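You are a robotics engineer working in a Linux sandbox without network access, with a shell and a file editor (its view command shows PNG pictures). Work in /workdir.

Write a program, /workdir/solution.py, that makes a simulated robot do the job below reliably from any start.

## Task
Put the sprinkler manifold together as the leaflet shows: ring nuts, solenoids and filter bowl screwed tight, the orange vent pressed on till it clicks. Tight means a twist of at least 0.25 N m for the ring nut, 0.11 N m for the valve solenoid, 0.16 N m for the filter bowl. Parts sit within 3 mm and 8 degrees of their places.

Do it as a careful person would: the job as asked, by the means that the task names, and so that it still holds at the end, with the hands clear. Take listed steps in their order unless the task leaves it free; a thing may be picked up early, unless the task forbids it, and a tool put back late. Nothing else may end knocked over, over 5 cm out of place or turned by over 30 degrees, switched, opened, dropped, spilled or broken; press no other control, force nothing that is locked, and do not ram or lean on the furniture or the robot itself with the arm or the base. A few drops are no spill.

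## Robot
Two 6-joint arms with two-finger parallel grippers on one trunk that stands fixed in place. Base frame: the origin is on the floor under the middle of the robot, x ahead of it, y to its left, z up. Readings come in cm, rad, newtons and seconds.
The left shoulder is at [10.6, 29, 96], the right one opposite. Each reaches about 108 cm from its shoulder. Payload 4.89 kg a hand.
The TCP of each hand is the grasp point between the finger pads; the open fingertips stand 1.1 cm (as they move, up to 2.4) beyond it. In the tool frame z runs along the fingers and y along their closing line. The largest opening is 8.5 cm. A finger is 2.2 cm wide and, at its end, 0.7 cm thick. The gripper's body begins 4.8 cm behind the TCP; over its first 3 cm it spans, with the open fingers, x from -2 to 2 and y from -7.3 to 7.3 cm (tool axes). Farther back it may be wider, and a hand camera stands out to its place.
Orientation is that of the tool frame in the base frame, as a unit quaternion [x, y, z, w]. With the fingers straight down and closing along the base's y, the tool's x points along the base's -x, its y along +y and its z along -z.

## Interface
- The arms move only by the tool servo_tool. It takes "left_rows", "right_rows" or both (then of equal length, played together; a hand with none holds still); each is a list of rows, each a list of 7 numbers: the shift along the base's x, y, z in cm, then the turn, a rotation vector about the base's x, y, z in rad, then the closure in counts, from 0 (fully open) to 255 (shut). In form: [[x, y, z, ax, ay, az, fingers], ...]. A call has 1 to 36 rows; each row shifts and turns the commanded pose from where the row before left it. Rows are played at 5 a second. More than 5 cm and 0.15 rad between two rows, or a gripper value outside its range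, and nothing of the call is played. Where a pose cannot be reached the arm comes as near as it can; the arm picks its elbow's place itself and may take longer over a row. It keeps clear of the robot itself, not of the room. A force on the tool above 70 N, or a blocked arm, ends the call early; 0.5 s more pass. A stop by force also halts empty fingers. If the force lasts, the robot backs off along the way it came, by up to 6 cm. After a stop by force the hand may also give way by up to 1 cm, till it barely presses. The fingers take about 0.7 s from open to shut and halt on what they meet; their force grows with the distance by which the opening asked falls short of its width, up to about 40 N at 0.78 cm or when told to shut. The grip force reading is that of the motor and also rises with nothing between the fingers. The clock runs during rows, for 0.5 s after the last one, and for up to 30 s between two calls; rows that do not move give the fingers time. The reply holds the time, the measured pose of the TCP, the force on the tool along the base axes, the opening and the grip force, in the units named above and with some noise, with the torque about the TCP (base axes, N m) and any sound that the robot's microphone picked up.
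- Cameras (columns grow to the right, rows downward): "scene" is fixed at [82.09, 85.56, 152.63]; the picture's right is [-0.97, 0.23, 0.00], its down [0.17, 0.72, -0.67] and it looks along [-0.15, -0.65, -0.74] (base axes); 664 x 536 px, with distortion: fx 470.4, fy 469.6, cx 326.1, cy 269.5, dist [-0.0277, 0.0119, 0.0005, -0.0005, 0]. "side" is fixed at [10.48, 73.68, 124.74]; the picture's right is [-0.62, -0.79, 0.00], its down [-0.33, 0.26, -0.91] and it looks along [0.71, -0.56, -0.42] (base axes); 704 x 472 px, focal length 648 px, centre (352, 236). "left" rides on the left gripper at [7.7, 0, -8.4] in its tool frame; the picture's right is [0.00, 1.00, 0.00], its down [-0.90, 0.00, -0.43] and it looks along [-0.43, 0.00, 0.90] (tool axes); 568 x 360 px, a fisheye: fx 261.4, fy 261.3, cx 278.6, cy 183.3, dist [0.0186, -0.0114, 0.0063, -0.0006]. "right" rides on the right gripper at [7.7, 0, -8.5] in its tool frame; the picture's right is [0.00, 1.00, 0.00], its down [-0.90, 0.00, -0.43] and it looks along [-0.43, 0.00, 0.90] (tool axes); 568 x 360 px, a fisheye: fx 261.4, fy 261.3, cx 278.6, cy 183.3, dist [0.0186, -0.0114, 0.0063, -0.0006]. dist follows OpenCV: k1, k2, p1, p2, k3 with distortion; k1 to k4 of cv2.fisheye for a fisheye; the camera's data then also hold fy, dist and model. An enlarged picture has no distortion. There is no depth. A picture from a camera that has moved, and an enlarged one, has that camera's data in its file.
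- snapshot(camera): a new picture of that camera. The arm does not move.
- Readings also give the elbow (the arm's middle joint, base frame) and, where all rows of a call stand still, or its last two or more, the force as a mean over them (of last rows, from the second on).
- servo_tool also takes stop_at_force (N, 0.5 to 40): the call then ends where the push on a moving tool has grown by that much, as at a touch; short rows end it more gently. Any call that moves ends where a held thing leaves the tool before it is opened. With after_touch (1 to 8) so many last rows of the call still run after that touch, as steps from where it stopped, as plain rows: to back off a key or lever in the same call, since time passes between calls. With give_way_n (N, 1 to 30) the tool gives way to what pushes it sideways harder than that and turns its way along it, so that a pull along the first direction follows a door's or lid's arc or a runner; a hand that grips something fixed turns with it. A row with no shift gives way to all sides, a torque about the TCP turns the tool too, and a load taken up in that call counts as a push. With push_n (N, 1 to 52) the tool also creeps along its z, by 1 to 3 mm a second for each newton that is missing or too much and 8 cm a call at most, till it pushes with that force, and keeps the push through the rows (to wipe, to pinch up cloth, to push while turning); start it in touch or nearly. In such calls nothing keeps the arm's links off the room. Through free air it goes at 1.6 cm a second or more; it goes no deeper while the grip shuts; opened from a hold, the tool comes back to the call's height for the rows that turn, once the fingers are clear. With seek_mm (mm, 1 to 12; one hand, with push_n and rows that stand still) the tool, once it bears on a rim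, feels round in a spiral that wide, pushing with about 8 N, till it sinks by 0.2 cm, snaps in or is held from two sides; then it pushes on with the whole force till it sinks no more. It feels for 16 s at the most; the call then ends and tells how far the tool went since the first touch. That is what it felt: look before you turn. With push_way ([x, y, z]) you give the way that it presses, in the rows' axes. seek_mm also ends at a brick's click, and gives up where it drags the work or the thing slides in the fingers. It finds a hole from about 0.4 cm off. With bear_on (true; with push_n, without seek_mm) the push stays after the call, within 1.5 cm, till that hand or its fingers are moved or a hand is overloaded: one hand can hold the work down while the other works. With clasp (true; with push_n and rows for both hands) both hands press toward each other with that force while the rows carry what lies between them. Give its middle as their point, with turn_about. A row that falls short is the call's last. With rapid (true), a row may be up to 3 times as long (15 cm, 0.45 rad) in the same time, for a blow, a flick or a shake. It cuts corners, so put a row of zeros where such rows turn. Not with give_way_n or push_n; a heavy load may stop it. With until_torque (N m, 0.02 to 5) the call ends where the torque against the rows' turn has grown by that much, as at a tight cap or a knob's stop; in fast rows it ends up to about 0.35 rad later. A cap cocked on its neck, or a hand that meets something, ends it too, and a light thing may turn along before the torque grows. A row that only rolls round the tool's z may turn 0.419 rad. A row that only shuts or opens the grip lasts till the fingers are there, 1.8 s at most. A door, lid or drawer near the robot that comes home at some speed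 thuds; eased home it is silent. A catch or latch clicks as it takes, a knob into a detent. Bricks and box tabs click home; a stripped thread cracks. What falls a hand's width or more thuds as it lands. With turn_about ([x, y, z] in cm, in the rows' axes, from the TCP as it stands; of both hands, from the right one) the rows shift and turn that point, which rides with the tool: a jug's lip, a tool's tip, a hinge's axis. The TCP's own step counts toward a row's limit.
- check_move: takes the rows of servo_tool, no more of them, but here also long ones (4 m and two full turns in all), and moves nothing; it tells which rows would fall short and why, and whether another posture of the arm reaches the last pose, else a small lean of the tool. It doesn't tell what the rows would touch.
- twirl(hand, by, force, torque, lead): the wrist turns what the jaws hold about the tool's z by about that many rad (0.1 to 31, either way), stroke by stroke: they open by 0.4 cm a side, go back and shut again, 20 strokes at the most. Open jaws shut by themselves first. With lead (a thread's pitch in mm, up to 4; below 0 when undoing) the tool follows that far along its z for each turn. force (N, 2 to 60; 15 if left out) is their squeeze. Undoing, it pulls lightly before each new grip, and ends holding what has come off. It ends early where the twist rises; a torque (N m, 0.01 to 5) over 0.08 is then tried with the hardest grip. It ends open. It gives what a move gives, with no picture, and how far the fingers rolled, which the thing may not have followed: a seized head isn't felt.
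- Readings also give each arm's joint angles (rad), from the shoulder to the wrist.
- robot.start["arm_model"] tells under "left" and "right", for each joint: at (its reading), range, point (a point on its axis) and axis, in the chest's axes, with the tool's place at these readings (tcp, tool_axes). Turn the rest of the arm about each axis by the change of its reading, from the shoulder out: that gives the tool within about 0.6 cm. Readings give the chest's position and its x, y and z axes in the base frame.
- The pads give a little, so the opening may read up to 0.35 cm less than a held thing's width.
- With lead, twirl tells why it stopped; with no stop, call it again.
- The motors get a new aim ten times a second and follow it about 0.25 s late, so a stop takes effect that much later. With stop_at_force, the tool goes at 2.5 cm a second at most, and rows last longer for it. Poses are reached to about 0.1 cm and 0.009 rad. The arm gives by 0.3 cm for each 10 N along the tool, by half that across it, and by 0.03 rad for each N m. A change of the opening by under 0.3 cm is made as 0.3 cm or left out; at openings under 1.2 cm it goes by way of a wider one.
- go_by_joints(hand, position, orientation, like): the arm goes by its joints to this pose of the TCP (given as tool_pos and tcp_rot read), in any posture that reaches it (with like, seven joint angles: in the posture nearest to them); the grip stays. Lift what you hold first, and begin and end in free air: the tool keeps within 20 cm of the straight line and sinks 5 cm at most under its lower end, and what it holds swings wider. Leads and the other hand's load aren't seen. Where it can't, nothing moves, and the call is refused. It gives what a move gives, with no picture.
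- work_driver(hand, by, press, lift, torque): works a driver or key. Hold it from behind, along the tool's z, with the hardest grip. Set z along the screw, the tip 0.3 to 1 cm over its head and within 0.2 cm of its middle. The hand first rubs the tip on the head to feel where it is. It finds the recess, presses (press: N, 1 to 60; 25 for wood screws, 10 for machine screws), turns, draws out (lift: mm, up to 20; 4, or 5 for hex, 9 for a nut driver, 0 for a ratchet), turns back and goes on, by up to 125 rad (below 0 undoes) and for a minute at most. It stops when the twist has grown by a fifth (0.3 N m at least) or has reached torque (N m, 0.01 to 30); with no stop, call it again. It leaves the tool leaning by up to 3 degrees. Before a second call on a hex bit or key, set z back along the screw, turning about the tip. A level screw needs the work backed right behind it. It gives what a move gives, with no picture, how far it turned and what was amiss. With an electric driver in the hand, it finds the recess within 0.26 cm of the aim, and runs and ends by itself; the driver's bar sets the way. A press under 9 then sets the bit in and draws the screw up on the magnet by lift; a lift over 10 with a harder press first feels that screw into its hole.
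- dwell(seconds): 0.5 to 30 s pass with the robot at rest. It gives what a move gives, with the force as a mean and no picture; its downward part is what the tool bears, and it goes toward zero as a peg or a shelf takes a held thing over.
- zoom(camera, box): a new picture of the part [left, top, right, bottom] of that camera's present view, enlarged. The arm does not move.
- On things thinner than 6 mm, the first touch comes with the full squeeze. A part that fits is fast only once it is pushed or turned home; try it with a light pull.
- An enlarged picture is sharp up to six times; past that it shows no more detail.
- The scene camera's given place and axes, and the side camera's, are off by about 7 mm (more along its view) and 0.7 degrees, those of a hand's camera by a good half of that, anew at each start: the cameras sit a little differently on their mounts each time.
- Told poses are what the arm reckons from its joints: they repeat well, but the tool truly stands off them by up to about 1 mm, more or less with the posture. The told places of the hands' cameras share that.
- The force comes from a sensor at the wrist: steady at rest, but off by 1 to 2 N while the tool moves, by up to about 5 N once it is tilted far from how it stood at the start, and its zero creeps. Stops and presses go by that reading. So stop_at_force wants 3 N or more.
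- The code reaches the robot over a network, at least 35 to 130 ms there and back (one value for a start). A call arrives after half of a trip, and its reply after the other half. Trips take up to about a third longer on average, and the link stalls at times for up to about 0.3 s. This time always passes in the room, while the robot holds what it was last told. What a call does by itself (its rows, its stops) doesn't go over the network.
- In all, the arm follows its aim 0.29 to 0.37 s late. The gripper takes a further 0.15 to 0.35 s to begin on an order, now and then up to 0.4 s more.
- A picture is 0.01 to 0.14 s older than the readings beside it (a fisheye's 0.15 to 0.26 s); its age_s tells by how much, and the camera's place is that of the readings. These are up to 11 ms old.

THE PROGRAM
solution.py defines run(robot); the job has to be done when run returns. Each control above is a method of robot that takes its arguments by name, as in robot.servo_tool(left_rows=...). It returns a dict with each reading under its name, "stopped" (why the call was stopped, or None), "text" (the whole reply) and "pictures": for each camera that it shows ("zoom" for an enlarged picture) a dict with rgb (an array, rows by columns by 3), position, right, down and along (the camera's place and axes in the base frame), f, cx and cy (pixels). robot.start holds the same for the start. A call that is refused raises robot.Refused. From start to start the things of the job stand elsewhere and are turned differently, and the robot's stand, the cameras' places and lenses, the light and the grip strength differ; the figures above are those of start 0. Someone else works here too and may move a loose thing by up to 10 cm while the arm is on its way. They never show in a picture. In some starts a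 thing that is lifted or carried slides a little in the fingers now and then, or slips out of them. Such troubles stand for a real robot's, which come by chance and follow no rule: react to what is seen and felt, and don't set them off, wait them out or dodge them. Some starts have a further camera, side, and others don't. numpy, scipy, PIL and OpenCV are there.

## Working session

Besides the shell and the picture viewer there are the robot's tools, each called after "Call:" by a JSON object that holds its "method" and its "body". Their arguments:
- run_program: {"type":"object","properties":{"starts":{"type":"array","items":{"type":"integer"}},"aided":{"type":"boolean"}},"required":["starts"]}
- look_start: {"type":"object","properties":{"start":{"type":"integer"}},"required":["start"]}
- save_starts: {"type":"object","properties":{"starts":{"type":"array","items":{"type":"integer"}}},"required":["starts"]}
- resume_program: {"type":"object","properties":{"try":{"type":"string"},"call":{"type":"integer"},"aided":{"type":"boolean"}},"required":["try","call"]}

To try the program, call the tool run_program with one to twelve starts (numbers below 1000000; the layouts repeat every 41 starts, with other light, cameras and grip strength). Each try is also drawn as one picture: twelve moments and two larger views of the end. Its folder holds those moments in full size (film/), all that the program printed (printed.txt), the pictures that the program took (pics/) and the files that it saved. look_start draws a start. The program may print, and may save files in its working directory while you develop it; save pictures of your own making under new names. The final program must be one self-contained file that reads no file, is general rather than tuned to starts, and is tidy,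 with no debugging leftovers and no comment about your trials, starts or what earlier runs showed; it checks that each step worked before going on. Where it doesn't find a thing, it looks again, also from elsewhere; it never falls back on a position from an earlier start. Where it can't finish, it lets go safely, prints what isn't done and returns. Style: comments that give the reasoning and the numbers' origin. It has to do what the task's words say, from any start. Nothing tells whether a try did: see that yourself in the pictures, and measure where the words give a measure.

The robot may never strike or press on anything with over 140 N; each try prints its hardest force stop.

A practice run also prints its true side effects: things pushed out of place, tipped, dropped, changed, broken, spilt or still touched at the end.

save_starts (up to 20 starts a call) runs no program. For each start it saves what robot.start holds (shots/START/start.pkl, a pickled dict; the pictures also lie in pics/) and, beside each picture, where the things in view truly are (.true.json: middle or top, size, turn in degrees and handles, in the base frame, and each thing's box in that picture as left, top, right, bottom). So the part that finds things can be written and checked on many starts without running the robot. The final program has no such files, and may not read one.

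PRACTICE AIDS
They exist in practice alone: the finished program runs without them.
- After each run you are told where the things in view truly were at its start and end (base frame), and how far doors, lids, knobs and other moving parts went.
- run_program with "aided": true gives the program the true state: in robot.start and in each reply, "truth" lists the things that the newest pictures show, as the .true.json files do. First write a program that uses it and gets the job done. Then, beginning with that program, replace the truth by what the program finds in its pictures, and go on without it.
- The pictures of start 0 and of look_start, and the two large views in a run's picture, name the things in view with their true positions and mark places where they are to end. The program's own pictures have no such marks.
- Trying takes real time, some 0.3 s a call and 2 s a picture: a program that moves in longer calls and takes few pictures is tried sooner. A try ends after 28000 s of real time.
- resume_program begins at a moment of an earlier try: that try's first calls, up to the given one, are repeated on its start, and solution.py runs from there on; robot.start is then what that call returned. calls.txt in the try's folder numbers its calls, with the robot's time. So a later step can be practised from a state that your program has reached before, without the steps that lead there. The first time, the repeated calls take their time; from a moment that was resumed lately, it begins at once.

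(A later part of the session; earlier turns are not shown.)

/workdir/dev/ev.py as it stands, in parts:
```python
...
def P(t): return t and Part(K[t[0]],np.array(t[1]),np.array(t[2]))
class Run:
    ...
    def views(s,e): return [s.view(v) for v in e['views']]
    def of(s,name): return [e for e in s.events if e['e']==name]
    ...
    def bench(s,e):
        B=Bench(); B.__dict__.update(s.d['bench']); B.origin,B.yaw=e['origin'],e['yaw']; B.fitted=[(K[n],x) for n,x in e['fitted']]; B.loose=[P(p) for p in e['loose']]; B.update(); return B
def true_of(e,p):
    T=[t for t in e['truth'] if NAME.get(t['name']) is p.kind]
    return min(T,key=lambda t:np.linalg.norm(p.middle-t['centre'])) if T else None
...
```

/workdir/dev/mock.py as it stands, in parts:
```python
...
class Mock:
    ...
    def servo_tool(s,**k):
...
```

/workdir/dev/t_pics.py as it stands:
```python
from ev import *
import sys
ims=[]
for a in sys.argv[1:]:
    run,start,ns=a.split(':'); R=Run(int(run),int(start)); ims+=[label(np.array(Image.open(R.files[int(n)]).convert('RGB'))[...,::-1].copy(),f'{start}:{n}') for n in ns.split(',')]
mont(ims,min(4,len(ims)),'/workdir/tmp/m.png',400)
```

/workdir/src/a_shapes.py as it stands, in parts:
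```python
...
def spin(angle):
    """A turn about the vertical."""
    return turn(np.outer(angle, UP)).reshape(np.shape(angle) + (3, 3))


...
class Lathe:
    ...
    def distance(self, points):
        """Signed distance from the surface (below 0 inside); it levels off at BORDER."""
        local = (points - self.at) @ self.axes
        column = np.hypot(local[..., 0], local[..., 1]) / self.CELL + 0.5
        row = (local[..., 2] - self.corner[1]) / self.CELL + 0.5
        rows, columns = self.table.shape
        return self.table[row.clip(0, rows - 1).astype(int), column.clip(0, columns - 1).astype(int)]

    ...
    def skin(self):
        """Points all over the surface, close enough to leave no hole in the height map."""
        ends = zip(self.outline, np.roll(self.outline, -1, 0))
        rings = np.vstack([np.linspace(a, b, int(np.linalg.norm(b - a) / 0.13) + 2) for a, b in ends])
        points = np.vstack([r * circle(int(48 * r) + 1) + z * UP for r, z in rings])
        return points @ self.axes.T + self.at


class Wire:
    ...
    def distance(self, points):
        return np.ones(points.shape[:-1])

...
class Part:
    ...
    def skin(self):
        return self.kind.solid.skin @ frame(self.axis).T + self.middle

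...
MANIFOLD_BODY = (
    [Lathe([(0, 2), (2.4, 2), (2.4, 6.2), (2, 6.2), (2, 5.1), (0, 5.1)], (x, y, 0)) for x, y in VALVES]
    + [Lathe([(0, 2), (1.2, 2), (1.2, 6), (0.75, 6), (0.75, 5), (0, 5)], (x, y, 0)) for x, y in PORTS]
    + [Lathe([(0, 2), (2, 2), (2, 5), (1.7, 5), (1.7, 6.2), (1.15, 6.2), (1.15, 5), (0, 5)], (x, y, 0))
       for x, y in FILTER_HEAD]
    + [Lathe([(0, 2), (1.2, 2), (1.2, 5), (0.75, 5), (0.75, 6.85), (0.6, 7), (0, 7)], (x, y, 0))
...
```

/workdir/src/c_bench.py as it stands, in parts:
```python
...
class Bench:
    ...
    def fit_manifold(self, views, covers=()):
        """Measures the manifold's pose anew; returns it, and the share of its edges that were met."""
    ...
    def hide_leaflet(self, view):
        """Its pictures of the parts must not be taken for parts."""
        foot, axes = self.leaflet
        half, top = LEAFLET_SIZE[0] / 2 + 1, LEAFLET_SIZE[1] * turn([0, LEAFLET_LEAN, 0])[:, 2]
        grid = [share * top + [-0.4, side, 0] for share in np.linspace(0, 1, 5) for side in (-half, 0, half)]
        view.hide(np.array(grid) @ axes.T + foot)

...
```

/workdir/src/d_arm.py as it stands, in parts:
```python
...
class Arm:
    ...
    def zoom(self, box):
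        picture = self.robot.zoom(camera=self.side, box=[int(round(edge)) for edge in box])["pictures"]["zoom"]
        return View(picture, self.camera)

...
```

View /workdir/tmp/m.png

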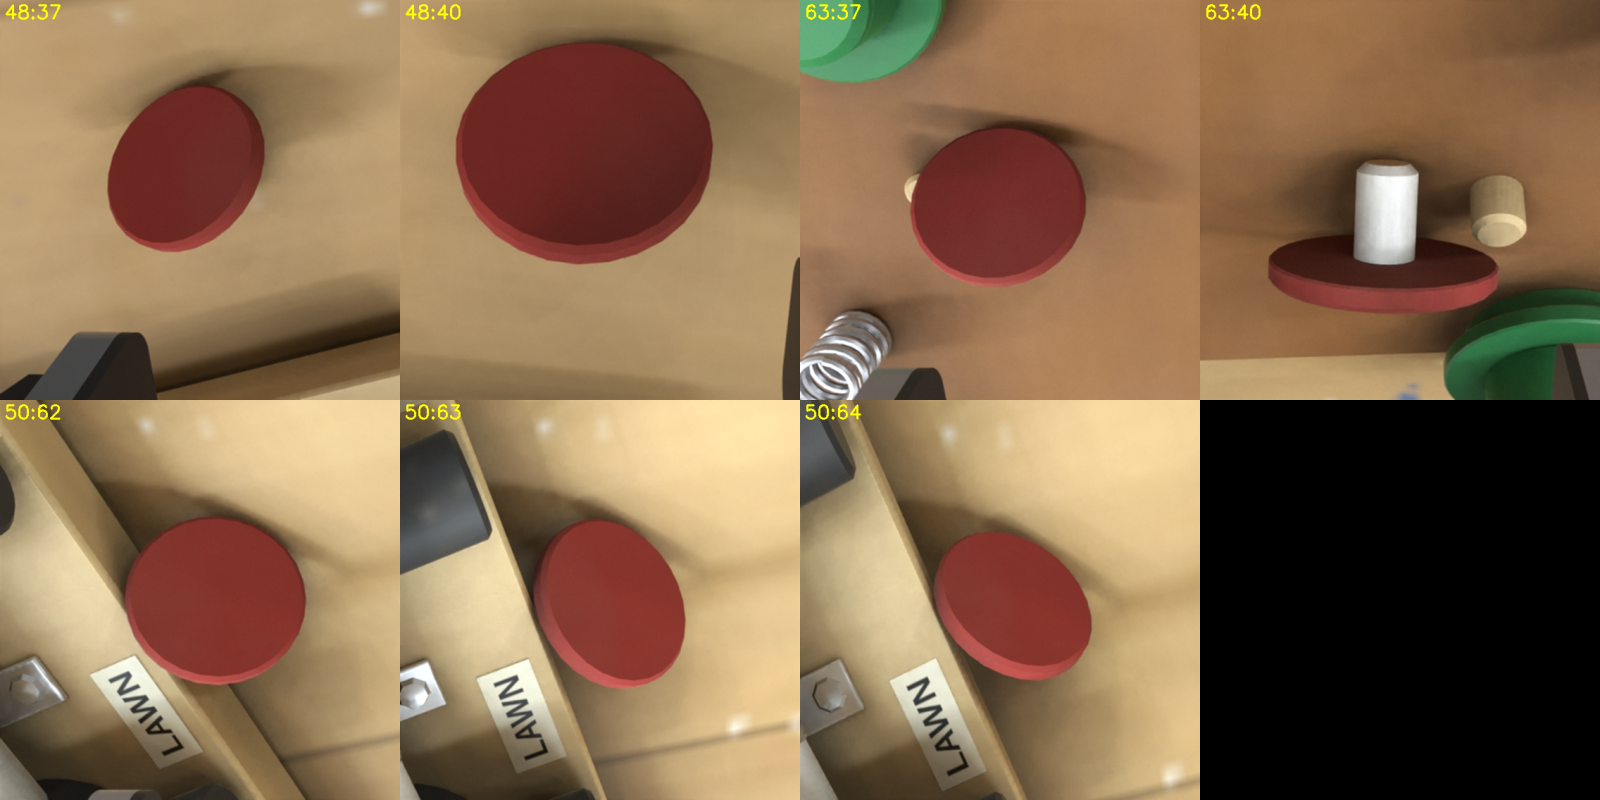

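```bash
cd /workdir; cat dev/resume.py; ls dev; sed -n 96,106p runs/023_start48/calls.txt; ls runs/023_start48; tail -qn1 runs/023_start*/log.txt; cat dev/t_grasp.py | head -40
```

```text
ARM={'left': {'at': [-0.33737, 0.18134, 0.0, 1.54776, 1.72962, 1.5701, -0.33755], 'range': [[-2.96706, 2.96706], [-1.65806, 1.95477], [0.0, 0.0], [0.03491, 2.86234], [-1.15192, 4.76475], [-2.96706, 2.96706], [-3.05433, 3.05433]], 'point': [[6.0, 42.0, 0.0], [10.57, 28.98, 0.0], [10.57, 28.98, 0.0], [13.47, 43.88, 41.8], [50.0, 56.69, 35.62], [54.2, 44.71, 35.62], [63.64, 48.01, 25.63]], 'axis': [[0.0, 0.0, -1.0], [-0.331, 0.9436, 0.0], [0.0, 0.0, 0.0], [-0.331, 0.9436, 0.0], [0.331, -0.9436, 0.0], [0.9436, 0.331, 0.0004], [-0.0007, 0.0005, 1.0]], 'slides': [False, False, False, False, False, False, False], 'tcp': [63.65, 48.0, 11.42], 'tool_axes': [[-1.0, 0.0003, -0.0007], [0.0003, 1.0, -0.0005], [0.0007, -0.0005, -1.0]]}, 'right': {'at': [0.3742, 0.22148, 0.0, 1.45718, 1.67918, 1.57237, 0.36879], 'range': [[-2.96706, 2.96706], [-1.65806, 1.95477], [0.0, 0.0], [0.03491, 2.86234], [-1.15192, 4.76475], [-2.96706, 2.96706], [-3.05433, 3.05433]], 'point': [[6.0, -42.0, 0.0], [0.96, -29.16, 0.0], [0.96, -29.16, 0.0], [14.44, -37.93, 41.46], [50.71, -23.69, 37.24], [46.07, -11.87, 37.24], [55.39, -8.23, 27.24]], 'axis': [[0.0, 0.0, 1.0], [-0.3655, 0.9308, 0.0], [0.0, 0.0, 0.0], [-0.3655, 0.9308, 0.0], [0.3655, -0.9308, 0.0], [-0.9308, -0.3655, -0.0004], [0.0009, -0.0014, -1.0]], 'slides': [False, False, False, False, False, False, False], 'tcp': [55.4, -8.25, 13.04], 'tool_axes': [[-1.0, -0.0055, -0.0009], [-0.0055, 1.0, -0.0014], [0.0009, -0.0014, -1.0]]}}
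def resumed(robot):
    r=robot.dwell(seconds=0.5); robot.start.update(r); robot.start['arm_model']=ARM
build.sh
calib.py
data.py
ds.py
ed.py
ev.py
fitman.py
fitman2.py
fitman3.py
fitparts.py
geo.py
h_drop.py
h_log.py
h_rec.py
handfit.py
lib.py
mock.py
resume.py
t_board.py
t_cal2.py
t_col.py
t_d.py
t_dims.py
t_empty.py
t_fing.py
t_flip.py
t_grasp.py
t_held.py
t_kin.py
t_man.py
t_man2.py
t_mem.py
t_mock.py
t_pad.py
t_pad2.py
t_parts.py
t_pics.py
t_plan.py
t_profile.py
t_route.py
t_show.py
t_slide.py
t_survey.py
t_track.py
t_wcol.py
t_wide.py
t_x.py
truths.py
v1.py
v_load.py
x1.py
x2.py
x3.py
x4.py
x4lib.py
x5.py
x6.py
xlib.py
96 214.2 s zoom
97 217.5 s servo_tool
98 219.1 s servo_tool
99 222.1 s servo_tool
100 222.2 s zoom
101 226.2 s servo_tool
102 228.4 s servo_tool
103 229.9 s servo_tool
104 231.6 s servo_tool
105 232.7 s servo_tool
106 235.2 s servo_tool
calls.txt
film
film.png
log.pkl
log.txt
pics
printed.txt
solution.py
  3143 c1502 end; cpu 814 MB 358 1 2 fitted 9
  2962 c1437 end; cpu 537 MB 351 1 2 fitted 12
  2471 c1139 end; cpu 732 MB 352 1 2 fitted 1
  2709 c1242 end; cpu 506 MB 354 1 2 fitted 9
  3401 c1592 end; cpu 801 MB 358 1 2 fitted 8
  3796 c1726 end; cpu 901 MB 346 1 2 fitted 10
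  2715 c1261 end; cpu 646 MB 354 1 2 fitted 2
  2574 c1213 end; cpu 545 MB 359 1 2 fitted 10
from ds import *
from mock import Mock
def scene(s):
    f=f'../tmp/scene{s}.pkl'; d=load(s); B,vs=bench(d)
    if not os.path.exists(f):
        P=[]; rnd=np.random.default_rng(0)
        for t,side,pk in d['parts']:
            k=NAME[t['name']]; v=views(d,side,pk); p=best_pose(search_colours(k,v,np.array(t['centre']),ALL_WAYS,.8,.45,B.unrest,rnd),v,B.unrest)[0]; P.append((k.name,p.middle,p.axis))
        pickle.dump(P,open(f,'wb'))
    K={k.name:k for k in LEAFLET_ORDER}; B.loose=[Part(K[n],m,a) for n,m,a in pickle.load(open(f,'rb'))]; B.update()
    st=pickle.load(open(f'../shots/{s}/start.pkl','rb')); J=Job(Mock(s,st,globals()) if 0 else Mock(st,globals())); J.bench=B
    for a in J.arms: a.bench=B
    return J
def one(s):
    J=scene(s); B=J.bench; o=[]
    for k in LEAFLET_ORDER:
        for p in [p for p in B.loose if p.kind is k]:
            tag=f"{k.name.split()[-1][:3]}{np.degrees(angle_between(p.axis,UP)):.0f}"
            for n in range(4):
                t0=time.time(); g=J.plan(p,J.arms); dt=time.time()-t0
                if g is None: tag+=f' NONE{p.middle}'; B.loose.remove(p); break
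                h=g.held; B.loose.remove(p); B.update()
                if not(g.for_seat and n): tag+=f" {g.arm.side[0]}t{np.degrees(angle_between(g.axes[:,2],-UP)):.0f}f{np.degrees(angle_between(h.axis,-UP)):.0f}"+(f'[{dt:.0f}s]' if dt>8 else '')
                if g.for_seat: break
                c,at,ax=setting_down(g.arm,h,g.width,*J.staging_spots(p),J.urgency); p=h.carried(at,ax); tag+=f">({p.middle[0]:.0f},{p.middle[1]:.0f})"+('LAY' if p.axis[2]<.99 else ''); B.loose.append(p); B.update()
            B.fitted.append((k,J.missing(k)[0])); B.update(); o.append(tag)
    return f"{s}: "+' | '.join(o)
if __name__=='__main__':
    for r in Pool(2).imap(one,[int(a) for a in sys.argv[1:]] or STARTS): print(r,flush=True)
```

```bash
cd /workdir; for f in runs/017_start*/log.txt; do echo $f; grep -B7 "SETBACK" $f | grep -E "pick|SETBACK|=====|~" | cut -c1-150; done; show(){ awk -v a=$2 -v b=$3 '$1>=a && $1<=b' runs/023_start$1/log.txt | grep -v "man q" | grep -v NONE| cut -c1-190; }; show 43 411 660; show 67 428 700
```

```text
runs/017_start41/log.txt
runs/017_start52/log.txt
   204 c101 ===== spring
   213 c107 pick left SEAT hand tilt 0 held [0.   0.   2.44] lean 0 w1.6
   229 c116   ~ servo {} the held thing left the tool; the commanded pose is now the  ['heard: thud'] [84.27 22.76 86.6 ] F [ 0.8 -0.1 -0.7] Mz -0.02 
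   229 c116 !!!!! SETBACK the part slipped out of the fingers
   869 c414 ===== solenoid
   881 c420 pick left stage hand tilt 30 held [0.   0.   1.65] lean 180 w4.8
   898 c428   ~ servo {} the held thing left the tool; the commanded pose is now the  ['heard: thud'] [ 84.8  -12.13  86.79] F [ 0.9 -0.2  0.7] Mz -0.
   898 c428 !!!!! SETBACK the part slipped out of the fingers
  1170 c548 ===== solenoid
  1189 c556 pick right stage hand tilt 0 held [0.  0.  1.3] lean 180 w4.8
  1208 c565   ~ servo {} the held thing left the tool; the commanded pose is now the  [] [77.85 -8.95 85.02] F [-0.7  0.5 -0.9] Mz -0.02 gap 1.96
  1208 c565 !!!!! SETBACK the right arm was stopped: stopped in row 4 (right hand): the held thing left the tool; the commanded pose is now the measur
  1209 c566   ~ servo {} None ['heard: thud'] [77.86 -8.91 85.31] F [-1.4  0.5 -0.7] Mz -0.03 gap 0.0
  1209 c566 !!!!! SETBACK the part slipped out of the fingers
  1385 c662 !!!!! SETBACK no solenoid is to be seen
  1491 c712 !!!!! SETBACK there is no way to grip the solenoid
  1606 c768 !!!!! SETBACK there is no way to grip the solenoid
  1663 c796 !!!!! SETBACK there is no way to grip the solenoid
  1720 c824 !!!!! SETBACK there is no way to grip the solenoid
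  1854 c892 !!!!! SETBACK there is no way to grip the solenoid
runs/017_start59/log.txt
    80 c41 ===== diaphragm
   116 c48 pick left SEAT hand tilt 0 held [0.   0.   2.09] lean 0 w1.0
   123 c52 !!!!! SETBACK the diaphragm is not where it was
   234 c112 ===== diaphragm
   244 c118 pick left stage hand tilt 10 held [0.25 0.   2.37] lean -30 w1.0
   259 c126   ~ servo {} the held thing left the tool; the commanded pose is now the  [] [96.53 40.85 87.01] F [ 0.5 -0.6  0.6] Mz 0.02 gap 0.0
   259 c126 !!!!! SETBACK the part slipped out of the fingers
  1399 c656 ===== filter bowl
  1417 c664 pick right stage hand tilt 18 held [-1.89  0.    0.3 ] lean 120 w3.75
  1437 c673   ~ servo {} the held thing left the tool; the commanded pose is now the  [] [ 99.07 -15.35  88.26] F [ 0.2 -0.1 -0.3] Mz 0.02 gap 0.0
  1437 c673 !!!!! SETBACK the part slipped out of the fingers
  1705 c784 ===== air vent
  1717 c790 pick left SEAT hand tilt 15 held [-0.37  0.    1.83] lean -15 w2.9
  1735 c800   ~ servo {} the held thing left the tool; the commanded pose is now the  ['heard: thud'] [86.32  5.39 91.03] F [ 0.1 -2.7  1.1] Mz 0.14 g
  1735 c800 !!!!! SETBACK the part slipped out of the fingers
   411 c207 DROP spring from [78.81 20.02 85.05] to [84.8 17.3 76.8] tilt 90 local [6.62 0.57 2.93]
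   411 c207 !!!!! SETBACK harness drop
   411 c207 search
   438 c224 parts ven(93,-7) bon(73,52) bon(95,59) nut(75,1) spr(95,41) scr(83,56) nut(75,-22) bow(95,-15) sol(86,5) sol(76,-6)
   483 c242 examine spring left OK [75.05 17.3  77.22] tilt 80 e0.66 c0.69 err (array([-9.75, -0.  ,  0.42]), 90)  pic92
   483 c242 !!!!! SETBACK there is no way to grip the spring
   483 c242 search
   510 c258 parts bon(73,52) ven(92,-7) bon(95,59) nut(75,-22) spr(95,41) scr(83,56) bow(96,-15) nut(75,1) sol(76,-6) sol(86,5)
   556 c276 examine spring left OK [85.42  9.73 76.92] tilt 46 e0.51 c0.50 err (array([ 0.62, -7.57,  0.12]), 90)  pic108
   564 c282 examine solenoid left OK [86.42  5.   75.25] tilt 90 e0.91 c0.60 err (array([ 0.02, -0.2 , -0.05]), 90)  pic111
   564 c282 pick left stage hand tilt 30 held [0.   0.   1.65] lean 180 w4.8
   572 c285   pre e0.94 c0.76 d [-0.02  0.05 -0.02] err (array([ 0.02, -0.2 , -0.05]), 90) gap 5.92 pic114
   580 c289   load e0.84 d [ 0.13 -0.    0.07] turned 0.0 tilt 90 err(tool) (array([-0.04, -0.13,  0.01]), 90) gap 4.81 pic115
   588 c293   ~ servo {} None ['heard: thud'] [84.93  8.48 88.87] F [ 0.3 -1.3 -0.3] Mz -0.04 gap 5.99
   588 c294 DROP solenoid from [80.92 11.16 83.34] to [76.6 -6.2 76.5] tilt 90 local [  6.2  -24.35   2.61]
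   588 c294 !!!!! SETBACK harness drop
   588 c294 search
   615 c311 parts ven(93,-7) bow(95,-15) bon(73,52) bon(95,59) nut(75,-22) nut(75,1) scr(83,57) spr(95,41) sol(76,-6)
   656 c329 examine spring left OK [84.83 17.   76.66] tilt 89 e0.74 c0.29 err (array([ 0.03, -0.3 , -0.14]), 90)  pic129
   656 c329 !!!!! SETBACK there is no way to grip the spring
   656 c329 search
   428 c208   ~ servo {} None ['heard: thud, thud, thud'] [77.51 26.45 91.28] F [-1.3 -1.7  4. ] Mz 0.16 gap 2.81
   428 c209 DROP spring from [75.26 24.51 85.85] to [96.9 54.2 75.1] tilt 0 local [19.29 27.6   1.19]
   428 c209 !!!!! SETBACK harness drop
   428 c209 search
   454 c226 parts bon(71,60) scr(75,71) spr(97,54) nut(73,6) nut(71,-12) bon(84,70) ven(97,12) bow(98,-8) sol(89,-7) sol(86,8)
   499 c244 examine spring left OK [84.08 24.3  77.24] tilt 70 e0.83 c0.63 err (array([-12.82, -29.9 ,   2.14]), 0)  pic90
   499 c244 !!!!! SETBACK there is no way to grip the spring
   499 c244 search
   528 c260 parts bon(71,60) bon(84,70) nut(71,-12) ven(97,12) nut(73,6) spr(97,54) scr(75,71) bow(98,-8) sol(86,8) sol(89,-7) spr(91,24)
   574 c278 examine spring left OK [96.87 54.05 75.03] tilt 0 e0.71 c0.55 err (array([-0.03, -0.15, -0.07]), 0)  pic106
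   574 c278 pick left SEAT hand tilt 0 held [0.   0.   2.44] lean 0 w1.6
   580 c281   pre e0.62 c0.44 d [-0.   -0.02 -0.  ] err (array([-0.03, -0.15, -0.07]), 0) gap 2.71 pic109
   588 c285   load e0.47 d [-0.03 -0.02 -0.01] turned 0.0 tilt 0 err(tool) (array([-0.05, -0.15,  0.12]), 0) gap 1.6 pic110
   597 c289   load e0.65 d [0.01 0.01 0.16] turned 0.1 tilt 0 err(tool) (array([ 0.02, -0.13,  0.25]), 0) gap 1.6 pic111
   605 c292   ~ servo {'stop_at_force': 4} the force on the tool changed by as much as was asked; the c [] [77.86 24.18 82.96] F [0.  0.8 0.7] Mz 0.04 gap 1.6
   605 c292   lowered [77.73 24.18 80.34] low 5.29 rest 5.45 tilt 0
   617 c301 examine spring left OK [77.73 24.07 80.49] tilt 0 e0.86 c0.69 err (array([-0.07, -0.13, -0.11]), 0) seat [ 0.08 -0.1  -0.04] pic113
   617 c301 ===== spring
   627 c307 search
   652 c323 parts bon(84,70) bon(71,60) scr(75,71) ven(97,12) nut(73,6) nut(71,-12) bow(98,-8) sol(89,-7) sol(86,8)
   690 c335 examine spring left OK [84.03 24.25 77.04] tilt 67 e0.89 c0.60 err (array([ 6.23,  0.05, -3.56]), 0)  pic129
   690 c335 !!!!! SETBACK there is no way to grip the spring
   690 c335 search
```

```bash
cd /workdir/dev; python3 t_pics.py 23:43:92,108,129,130 23:67:90,91,92 23:53:37,38,39; show(){ awk -v a=$2 -v b=$3 '$1>=a && $1<=b' ../runs/023_start$1/log.txt | grep -v "man q" | grep -v NONE| cut -c1-170; }; show 56 1445 1800 | grep -v "^ *[0-9]* c[0-9]*   "
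```

```text
  1445 c653 !!!!! SETBACK no bonnet is to be seen
  1445 c653 LOST bonnet
  1445 c653 ===== ring nut
  1445 c653 search
  1475 c669 parts ven(96,-8) bow(94,-22) nut(72,-27) nut(74,-13) scr(76,54) sol(84,-18) sol(86,-26)
  1508 c681 examine ring nut left OK [ 72.32 -27.16  75.59] tilt 16 e0.78 c0.74 err (array([ 0.02,  0.04, -0.01]), 16)  pic273
  1508 c681 pick left SEAT hand tilt 15 held [0.08 0.   1.74] lean -15 w5.8
  1534 c692 DROP ring nut from [82.82  9.13 87.62] to [88.8  8.  76.9] tilt 180 local [4.28 5.57 2.93]
  1534 c692 !!!!! SETBACK harness drop
  1534 c692 search
  1561 c709 parts ven(96,-8) bow(93,-22) nut(73,-13) scr(76,54) sol(86,-26) sol(84,-18)
  1596 c721 examine ring nut left OK [ 73.29 -12.63  76.09] tilt 0 e0.84 c0.76 err (array([-0.01,  0.07, -0.01]), 0)  pic288
  1596 c721 pick left SEAT hand tilt 0 held [0.  0.  1.4] lean 0 w5.8
  1638 c743 examine ring nut left OK [80.85 12.37 80.69] tilt 0 e0.77 c0.73 err (array([-0.05,  0.07, -0.01]), 0) seat [ 0.02 -0.01  0.6 ] pic295
  1638 c743 screw {'cocked': False}
  1742 c774 examine ring nut left OK [80.71 12.41 80.1 ] tilt 0 e0.72 c0.65 err (array([ 0.01,  0.01, -0.  ]), 0) seat [ 0.02 -0.02  0.01] pic299
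  1742 c774 ===== solenoid
  1759 c781 examine solenoid right OK [ 85.82 -25.78  76.58] tilt 90 e0.85 c0.76 err (array([ 0.12, -0.08,  0.08]), 90)  pic302
  1759 c781 pick right stage hand tilt 47 held [-0.09  0.    2.55] lean 45 w2.6
  1780 c789 set_down
```

View /workdir/tmp/m.png

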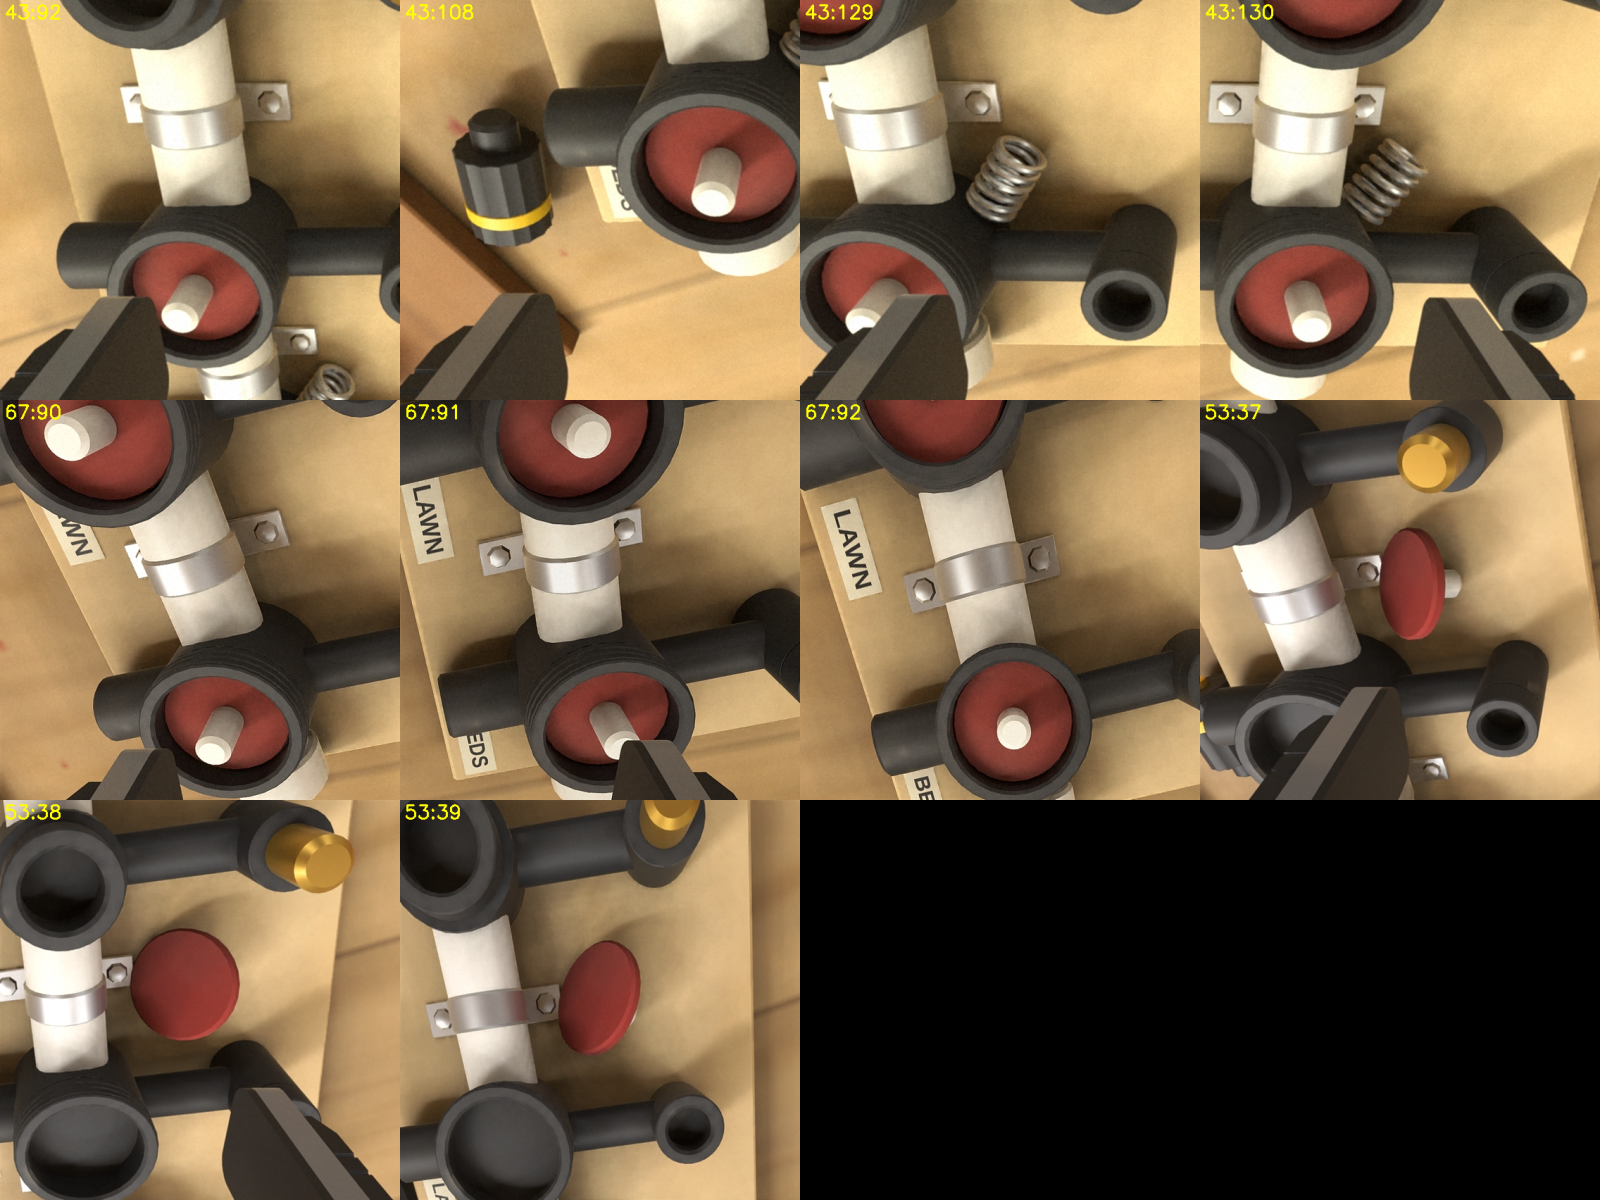

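```bash
cd /workdir; cat > solution.py <<'E'
import numpy as np
def run(robot):
    def row(c,dz=0): return [0,0,dz,0,0,0,c]
    def show(r,t): print(t,r['left_finger_gap'],r['left_grasp_force'],r['left_tool_pos'],r['stopped'])
    def pic():
        z=robot.zoom(camera='left',box=[170,120,390,340]); print([(t['centre'],t.get('tilt')) for t in z.get('truth',[]) if 'diaph' in t['name']])
    show(robot.dwell(seconds=.5),'start'); pic()
    for g in (3.9,3.6,3.3,3.0,0):
        c=int(255*(1-g/8.52)); show(robot.servo_tool(left_rows=[row(c)]*3),g); pic()
    show(robot.servo_tool(left_rows=[row(255,.4)]*5+[row(255)]*3),'lift'); pic()
E
```

```text
(no output)
```

Call:
{"method": "resume_program", "body": {"try": "023_start48", "call": 101, "aided": true}}

```text
start 48: the program ran to its end; ended at 239 s after 14 calls; force stops 0; side effects: valves diaphragm0 is still touched; picture: runs/024_start48/film.png
truly, at the start (base frame, cm): sprinkler manifold middle [84.2, 22.0, 77.5], turned -83.0 degrees; valve diaphragm middle [74.4, 39.8, 75.9], turned 77.0 degrees; bonnet spring middle [79.9, 49.0, 76.3], turned -10.0 degrees; valve bonnet middle [81.9, 54.1, 76.6], turned -163.0 degrees; valve diaphragm middle [95.7, 41.8, 75.9], turned -48.0 degrees; bonnet spring middle [97.3, 49.7, 75.1], turned -110.0 degrees; valve bonnet middle [72.9, 66.3, 75.4], turned -159.0 degrees; filter screen middle [89.9, 65.5, 76.9], turned -61.0 degrees; ring nut middle [87.7, -7.0, 76.1], turned -159.0 degrees; valve solenoid middle [85.1, -16.9, 76.5], turned -100.0 degrees; ring nut middle [74.5, -10.3, 76.1], turned -14.0 degrees; valve solenoid middle [80.6, -18.8, 75.3], turned -89.0 degrees; filter bowl middle [96.5, -11.7, 77.0], turned -69.0 degrees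; air vent middle [99.3, -3.2, 75.6], turned 63.0 degrees; parts board middle [85.1, -6.0, 75.0], turned -94.0 degrees
truly, at the end (base frame, cm): sprinkler manifold middle [84.2, 22.0, 77.5], turned -83.0 degrees; valve diaphragm middle [70.0, 30.8, 76.9], turned -18.0 degrees; bonnet spring middle [79.9, 49.0, 76.3], turned -10.0 degrees; valve bonnet middle [81.9, 54.1, 76.6], turned -163.0 degrees; valve diaphragm middle [95.7, 41.9, 75.9], turned -48.0 degrees; bonnet spring middle [97.3, 49.7, 75.1], turned -110.0 degrees; valve bonnet middle [72.9, 66.3, 75.4], turned -159.0 degrees; filter screen middle [89.9, 65.5, 76.9], turned -61.0 degrees; ring nut middle [87.7, -7.0, 76.1], turned -159.0 degrees; valve solenoid middle [85.1, -16.9, 76.5], turned -100.0 degrees; ring nut middle [74.5, -10.3, 76.1], turned -14.0 degrees; valve solenoid middle [80.6, -18.8, 75.3], turned -89.0 degrees; filter bowl middle [96.5, -11.7, 77.0], turned -69.0 degrees; air vent middle [99.3, -3.2, 75.6], turned 63.0 degrees; parts board middle [83.0, 51.5, 75.0], turned -90.0 degrees; parts board middle [85.1, -6.0, 75.0], turned -94.0 degrees
start 4.81 0.0 [70.23, 30.87, 77.28] None
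[([70.0, 30.7, 74.9], 132), ([95.7, 41.9, 75.9], 39)]
3.9 3.92 0.2 [70.23, 30.87, 77.28] None
[([70.0, 30.7, 74.9], 132), ([95.7, 41.9, 75.9], 39)]
3.6 3.68 1.0 [70.19, 30.92, 77.29] None
[([70.0, 30.9, 74.9], 133), ([95.7, 41.9, 75.9], 39)]
3.3 3.48 4.4 [70.19, 30.91, 77.3] stopped in row 3 (left hand): the held thing left the tool; the commanded pose is now the measured one
[([70.0, 30.8, 74.9], 133), ([95.7, 41.9, 75.9], 39)]
3.0 3.28 11.1 [70.19, 30.91, 77.29] None
[([70.0, 30.8, 75.0], 133), ([95.7, 41.9, 75.9], 39)]
0 3.16 24.0 [70.19, 30.91, 77.3] None
[([70.0, 30.8, 74.9], 133), ([95.7, 41.9, 75.9], 39)]
lift 3.16 24.1 [70.21, 30.88, 79.29] None
[([70.0, 30.8, 76.9], 133), ([95.7, 41.9, 75.9], 39)]
```

```bash
cd /workdir; grep -B2 -A2 "not where it was" runs/023_start53/log.txt | grep -E "man q|SETBACK" | cut -c1-150 | head -24; grep cal runs/023_start53/log.txt | cut -c1-200; show(){ awk -v a=$2 -v b=$3 '$1>=a && $1<=b' runs/023_start$1/log.txt | grep -v "man q" | grep -v NONE| cut -c1-180; }; show 53 2959 3240; show 56 3469 3800
```

```text
   167 c77   man q0.37 d [ 0.18 -0.03  0.03] 0.07 [-0.12 -0.07  3.53] pic24
   167 c77 !!!!! SETBACK the manifold is not where it was
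   167 c77   man q0.46 d [-0.09  0.39  0.04] 0.98 [-0.01 -0.09  3.52] pic24
   864 c411   man q0.43 d [ 0.28 -0.18  0.04] -0.14 [-0.19  0.07  3.45] pic160
   864 c411 !!!!! SETBACK the manifold is not where it was
   864 c411   man q0.34 d [ 0.04  0.23 -0.04] 0.96 [-0.14  0.07  3.59] pic160
   864 c411 !!!!! SETBACK the manifold is not where it was
   892 c427   man q0.39 d [ 0.04  0.26 -0.01] 0.91 [-0.14  0.04  3.57] pic167
   892 c427 !!!!! SETBACK the manifold is not where it was
   892 c427   man q0.39 d [ 0.04  0.26 -0.01] 0.91 [-0.14  0.04  3.57] pic167
   892 c427 !!!!! SETBACK the manifold is not where it was
   920 c443   man q0.56 d [-0.12  0.36  0.06] 0.88 [ 0.02 -0.06  3.5 ] pic174
  1227 c576   man q0.41 d [ 0.11 -0.03  0.  ] 0.07 [-0.05 -0.08  3.5 ] pic213
  1227 c576 !!!!! SETBACK the manifold is not where it was
  1227 c576   man q0.50 d [-0.24  0.47  0.04] 1.08 [ 0.04 -0.07  3.51] pic213
  2543 c1181   man q0.38 d [ 0.22 -0.03  0.01] -0.01 [-0.17 -0.07  3.5 ] pic467
  2543 c1181 !!!!! SETBACK the manifold is not where it was
  2543 c1181   man q0.49 d [-0.24 -0.33  0.06] 1.12 [ 0.04 -0.07  3.5 ] pic467
    51 c28 cal left (array([81.44, 14.8 , 73.95]), np.float64(6.08956251728273), 0.5979017019271851) [-3.7   5.03  3.51  9.19  2.89 -0.41] [ 0.01  0.96 -0.12]
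    78 c41 cal right (array([81.63, 14.74, 74.02]), np.float64(6.0879579558754315), 0.5597743391990662) [ 1.89  1.95 -4.63  2.08  1.56 -2.29] [-1.16  0.4  -0.21]
   140 c60 DROP diaphragm from [79.62 16.93 83.82] to [77.7 17.5 76.9] tilt 132 local [-4.19  1.93  2.96]
Traceback (most recent call last):
Traceback (most recent call last):
```

```bash
cd /workdir/dev; cat > t_ph.py <<'E'
from ev import *
rows=[]
for run,starts in ((17,(41,59,52)),(23,(43,46,48,50,53,56,63,67))):
  for s in starts:
    R=Run(run,s)
    for e in R.of('examine'):
        p=P(e['r'][0]); a=e['after']; loc=(p.skin[::7]-a['origin'])@spin(a['yaw'])
        if not (np.abs(loc.mean(0)[:2])<[14.5,8.5]).all(): continue
        t=true_of(e,p); real=t is not None and np.linalg.norm(p.middle-t['centre'])<0.8
        d=np.min([x.distance(loc) for x in MANIFOLD_BODY],0)
        rows.append((real,p.kind.name,e['r'][1],e['r'][2],np.mean(d<-0.25),s,e['views'][0]['n']))
T=[r for r in rows if r[0]]; F=[r for r in rows if not r[0]]
print(len(T),len(F))
for r in sorted(T,key=lambda r:-r[4])[:4]+sorted(T,key=lambda r:r[2])[:6]: print('T',r[1],np.round(r[2:5],2),r[5:])
for r in sorted(F,key=lambda r:-r[2]):
    if r[2]>.44 or r[2]+r[3]>1.0: print('F',r[1],np.round(r[2:5],2),r[5:])
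E
python3 t_ph.py
cat > t_mw.py <<'E'
from ev import *
def one(a):
    R=Run(*a); o=[]
    for e in [e for e in R.of('man') if len(e['views'])==7][::4][:6]:
        B=R.bench(e); V=R.views(e)
        for v in V: B.hide_leaflet(v)
        L=[v for v in V if v.camera is R.cams['left']]; r=B.fit_manifold(L); M=[t for t in e['truth'] if 'manifold' in t['name']]
        B.origin=B.origin+[2.5,1,0]; w=B.fit_manifold(L)[2]
        o.append(f"{e['r'][2]:.2f}>{r[2]:.2f}({np.linalg.norm((r[0]-M[0]['centre'])[:2]):.2f},{w:.2f})")
    return a,o
if __name__=='__main__':
    for r in Pool(2).imap(one,[(23,s) for s in (43,46,48,50,53,56,63,67)]): print(*r)
E
OMP_NUM_THREADS=1 python3 t_mw.py; grep -h "cal left" ../runs/023_start*/log.txt | awk '{print $9,$10}' | cut -c1-40
```

```text
66 459
T ring nut [0.75 0.65 0.  ] (41, 96)
T ring nut [0.78 0.67 0.  ] (41, 110)
T solenoid [0.74 0.55 0.  ] (41, 130)
T solenoid [0.76 0.53 0.  ] (41, 150)
T air vent [0.4 0.4 0. ] (53, 537)
T solenoid [0.43 0.46 0.  ] (56, 337)
T air vent [0.44 0.35 0.  ] (53, 550)
T air vent [0.44 0.34 0.  ] (53, 553)
T filter bowl [0.47 0.74 0.  ] (50, 362)
T air vent [0.48 0.36 0.  ] (53, 556)
F spring [0.94 0.55 0.66] (67, 190)
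F bonnet [0.93 0.98 0.  ] (56, 105)
F filter screen [0.93 0.56 0.  ] (56, 564)
F filter screen [0.92 0.41 0.  ] (53, 484)
F diaphragm [0.92 0.71 0.  ] (53, 121)
F spring [0.91 0.67 0.69] (67, 209)
F bonnet [0.91 0.98 0.  ] (41, 82)
F filter screen [0.91 0.42 0.  ] (41, 160)
F bonnet [0.91 0.94 0.  ] (43, 191)
F bonnet [0.91 0.99 0.  ] (41, 72)
F filter screen [0.9  0.45 0.  ] (59, 192)
F diaphragm [0.9  0.79 0.  ] (59, 43)
F bonnet [0.89 0.98 0.  ] (52, 100)
F spring [0.89 0.6  0.7 ] (67, 129)
F bonnet [0.89 0.94 0.  ] (53, 191)
F diaphragm [0.89 0.78 0.  ] (50, 44)
F diaphragm [0.88 0.7  0.  ] (43, 71)
F filter screen [0.88 0.47 0.  ] (43, 530)
F diaphragm [0.88 0.79 0.  ] (52, 36)
F bonnet [0.88 0.98 0.  ] (52, 90)
F diaphragm [0.88 0.79 0.  ] (52, 26)
F diaphragm [0.87 0.65 0.  ] (59, 68)
F bonnet [0.87 0.98 0.  ] (59, 98)
F bonnet [0.87 0.98 0.  ] (59, 108)
F spring [0.86 0.69 0.  ] (67, 113)
F ring nut [0.86 0.72 0.  ] (67, 269)
F solenoid [0.85 0.54 0.  ] (59, 178)
F solenoid [0.85 0.6  0.  ] (67, 289)
F diaphragm [0.85 0.78 0.  ] (43, 61)
F spring [0.85 0.76 0.  ] (56, 64)
F filter bowl [0.84 0.85 0.  ] (43, 546)
F filter bowl [0.84 0.86 0.  ] (53, 515)
F filter screen [0.84 0.48 0.  ] (67, 344)
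F solenoid [0.84 0.59 0.  ] (48, 237)
F ring nut [0.84 0.72 0.  ] (52, 110)
F ring nut [0.84 0.77 0.  ] (59, 124)
F solenoid [0.84 0.47 0.  ] (59, 158)
F ring nut [0.84 0.73 0.  ] (59, 138)
F filter bowl [0.83 0.85 0.  ] (59, 223)
F solenoid [0.83 0.54 0.  ] (52, 162)
F ring nut [0.83 0.74 0.  ] (53, 201)
F ring nut [0.83 0.77 0.  ] (41, 92)
F diaphragm [0.83 0.79 0.  ] (41, 26)
F diaphragm [0.83 0.78 0.  ] (67, 44)
F diaphragm [0.83 0.77 0.  ] (56, 44)
F solenoid [0.83 0.53 0.  ] (63, 237)
F solenoid [0.83 0.61 0.  ] (67, 309)
F spring [0.83 0.63 0.76] (67, 90)
F bonnet [0.82 0.97 0.  ] (50, 193)
F ring nut [0.82 0.75 0.  ] (43, 216)
F diaphragm [0.82 0.62 0.  ] (56, 54)
F solenoid [0.82 0.63 0.  ] (56, 315)
F solenoid [0.81 0.52 0.  ] (41, 146)
F bonnet [0.81 0.97 0.  ] (67, 244)
F filter bowl [0.81 0.85 0.  ] (56, 580)
F ring nut [0.81 0.75 0.  ] (52, 124)
F spring [0.81 0.77 0.  ] (59, 78)
F solenoid [0.8  0.61 0.  ] (46, 252)
F solenoid [0.8  0.65 0.  ] (41, 126)
F solenoid [0.8  0.49 0.  ] (50, 248)
F solenoid [0.8  0.54 0.  ] (50, 313)
F solenoid [0.8  0.53 0.  ] (63, 309)
F diaphragm [0.8  0.79 0.  ] (41, 36)
F ring nut [0.8  0.74 0.  ] (41, 106)
F filter screen [0.79 0.36 0.  ] (50, 327)
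F spring [0.79 0.71 0.  ] (52, 80)
F solenoid [0.79 0.52 0.  ] (53, 247)
F solenoid [0.79 0.5  0.  ] (43, 254)
F diaphragm [0.78 0.63 0.  ] (67, 69)
F spring [0.78 0.7  0.  ] (43, 181)
F spring [0.77 0.74 0.  ] (41, 62)
F bonnet [0.77 0.98 0.  ] (46, 131)
F ring nut [0.77 0.78 0.  ] (46, 151)
F spring [0.77 0.78 0.  ] (50, 168)
F ring nut [0.77 0.73 0.  ] (56, 295)
F diaphragm [0.77 0.77 0.  ] (46, 44)
F spring [0.76 0.69 0.  ] (53, 152)
F spring [0.76 0.71 0.  ] (59, 88)
F bonnet [0.76 0.98 0.  ] (46, 141)
F spring [0.75 0.75 0.  ] (52, 64)
F spring [0.75 0.76 0.  ] (41, 46)
F diaphragm [0.74 0.78 0.  ] (46, 54)
F ring nut [0.74 0.77 0.  ] (50, 203)
F filter bowl [0.74 0.84 0.  ] (41, 176)
F filter bowl [0.74 0.87 0.  ] (67, 375)
F ring nut [0.73 0.79 0.  ] (46, 180)
F filter screen [0.73 0.53 0.  ] (46, 287)
F spring [0.72 0.72 0.  ] (46, 103)
F spring [0.7  0.72 0.  ] (46, 82)
F filter bowl [0.69 0.7  0.  ] (50, 358)
F spring [0.69 0.74 0.  ] (56, 95)
F spring [0.66 0.69 0.71] (43, 92)
F solenoid [0.65 0.64 0.  ] (46, 212)
F air vent [0.64 0.77 0.  ] (50, 398)
F solenoid [0.63 0.46 0.47] (52, 323)
F air vent [0.61 0.97 0.  ] (59, 252)
F air vent [0.61 0.99 0.  ] (67, 409)
F spring [0.6  0.63 0.7 ] (67, 145)
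F solenoid [0.59 0.58 0.45] (52, 239)
F air vent [0.58 0.98 0.  ] (43, 581)
F air vent [0.57 0.81 0.  ] (41, 196)
F solenoid [0.56 0.56 0.45] (52, 265)
F spring [0.56 0.69 0.72] (67, 177)
F air vent [0.56 0.97 0.  ] (53, 596)
F solenoid [0.54 0.51 0.47] (52, 278)
F bonnet [ 0.52 -1.    0.  ] (67, 219)
F spring [0.51 0.5  0.29] (43, 108)
F spring [0.51 0.68 0.7 ] (67, 161)
F bonnet [ 0.5 -1.   0. ] (67, 234)
F solenoid [0.5  0.55 0.53] (52, 291)
F air vent [0.49 0.87 0.  ] (56, 651)
F diaphragm [ 0.49 -0.59  0.74] (59, 33)
F air vent [0.48 0.97 0.  ] (46, 488)
F spring [0.48 0.04 0.  ] (43, 126)
F diaphragm [ 0.48 -0.69  0.  ] (43, 34)
F spring [ 0.48 -0.19  0.  ] (67, 187)
F bonnet [ 0.47 -1.    0.  ] (46, 118)
F spring [0.47 0.41 0.29] (43, 123)
F bonnet [ 0.47 -1.    0.  ] (56, 250)
F bonnet [ 0.47 -1.    0.  ] (56, 210)
F bonnet [ 0.47 -1.    0.  ] (56, 120)
F spring [0.46 0.68 0.74] (67, 206)
F bonnet [ 0.46 -1.    0.  ] (56, 200)
F bonnet [ 0.46 -1.    0.  ] (56, 180)
F spring [ 0.46 -0.16  0.  ] (43, 105)
F bonnet [ 0.45 -1.    0.  ] (56, 260)
F spring [ 0.45 -0.18  0.  ] (67, 126)
F bonnet [ 0.45 -1.    0.  ] (56, 170)
F bonnet [ 0.45 -1.    0.  ] (56, 240)
F bonnet [ 0.45 -1.    0.  ] (46, 121)
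F bonnet [ 0.44 -1.    0.  ] (56, 130)
F spring [0.44 0.36 0.02] (43, 139)
F solenoid [0.44 0.59 0.46] (52, 213)
F solenoid [0.42 0.59 0.44] (52, 252)
F spring [0.39 0.66 0.62] (67, 142)
(23, 43) ['0.43>0.61(0.22,0.24)', '0.46>0.54(0.21,0.23)', '0.43>0.61(0.24,0.24)', '0.53>0.65(0.29,0.25)', '0.42>0.65(0.28,0.22)', '0.50>0.65(0.28,0.24)']
(23, 46) ['0.50>0.62(0.19,0.27)', '0.49>0.62(0.18,0.27)', '0.51>0.63(0.25,0.28)', '0.56>0.66(0.24,0.30)', '0.53>0.69(0.23,0.29)', '0.50>0.65(0.23,0.30)']
(23, 48) ['0.54>0.64(0.13,0.24)', '0.55>0.65(0.15,0.22)', '0.54>0.63(0.12,0.23)', '0.55>0.63(0.14,0.24)', '0.55>0.68(0.17,0.23)', '0.56>0.67(0.18,0.23)']
(23, 50) ['0.51>0.62(0.15,0.24)', '0.55>0.63(0.16,0.27)', '0.54>0.62(0.16,0.26)', '0.55>0.64(0.12,0.22)']
(23, 53) ['0.37>0.68(0.11,0.27)', '0.47>0.68(0.08,0.27)', '0.43>0.67(0.12,0.27)', '0.56>0.70(0.07,0.31)', '0.46>0.70(0.11,0.27)', '0.50>0.67(0.11,0.25)']
(23, 56) ['0.60>0.64(0.21,0.28)', '0.60>0.63(0.17,0.28)', '0.59>0.65(0.20,0.27)', '0.62>0.68(0.19,0.30)', '0.60>0.62(0.22,0.29)', '0.61>0.70(0.20,0.29)']
(23, 63) ['0.54>0.63(0.11,0.22)', '0.56>0.64(0.12,0.24)', '0.53>0.61(0.13,0.24)', '0.54>0.60(0.14,0.23)', '0.57>0.63(0.11,0.24)', '0.58>0.66(0.10,0.26)']
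(23, 67) ['0.58>0.67(0.16,0.28)', '0.64>0.72(0.19,0.29)', '0.67>0.72(0.17,0.29)', '0.59>0.67(0.16,0.25)']
np.float64(5.96567661317979), 0.50448757
0.5661137700080872) [
0.5525612235069275) [
0.5493820905685425) [
np.float64(6.08956251728273), 0.59790170
0.6198922991752625) [-0.12
np.float64(0.03816500020547099), 0.53957
0.627456784248352) [
```

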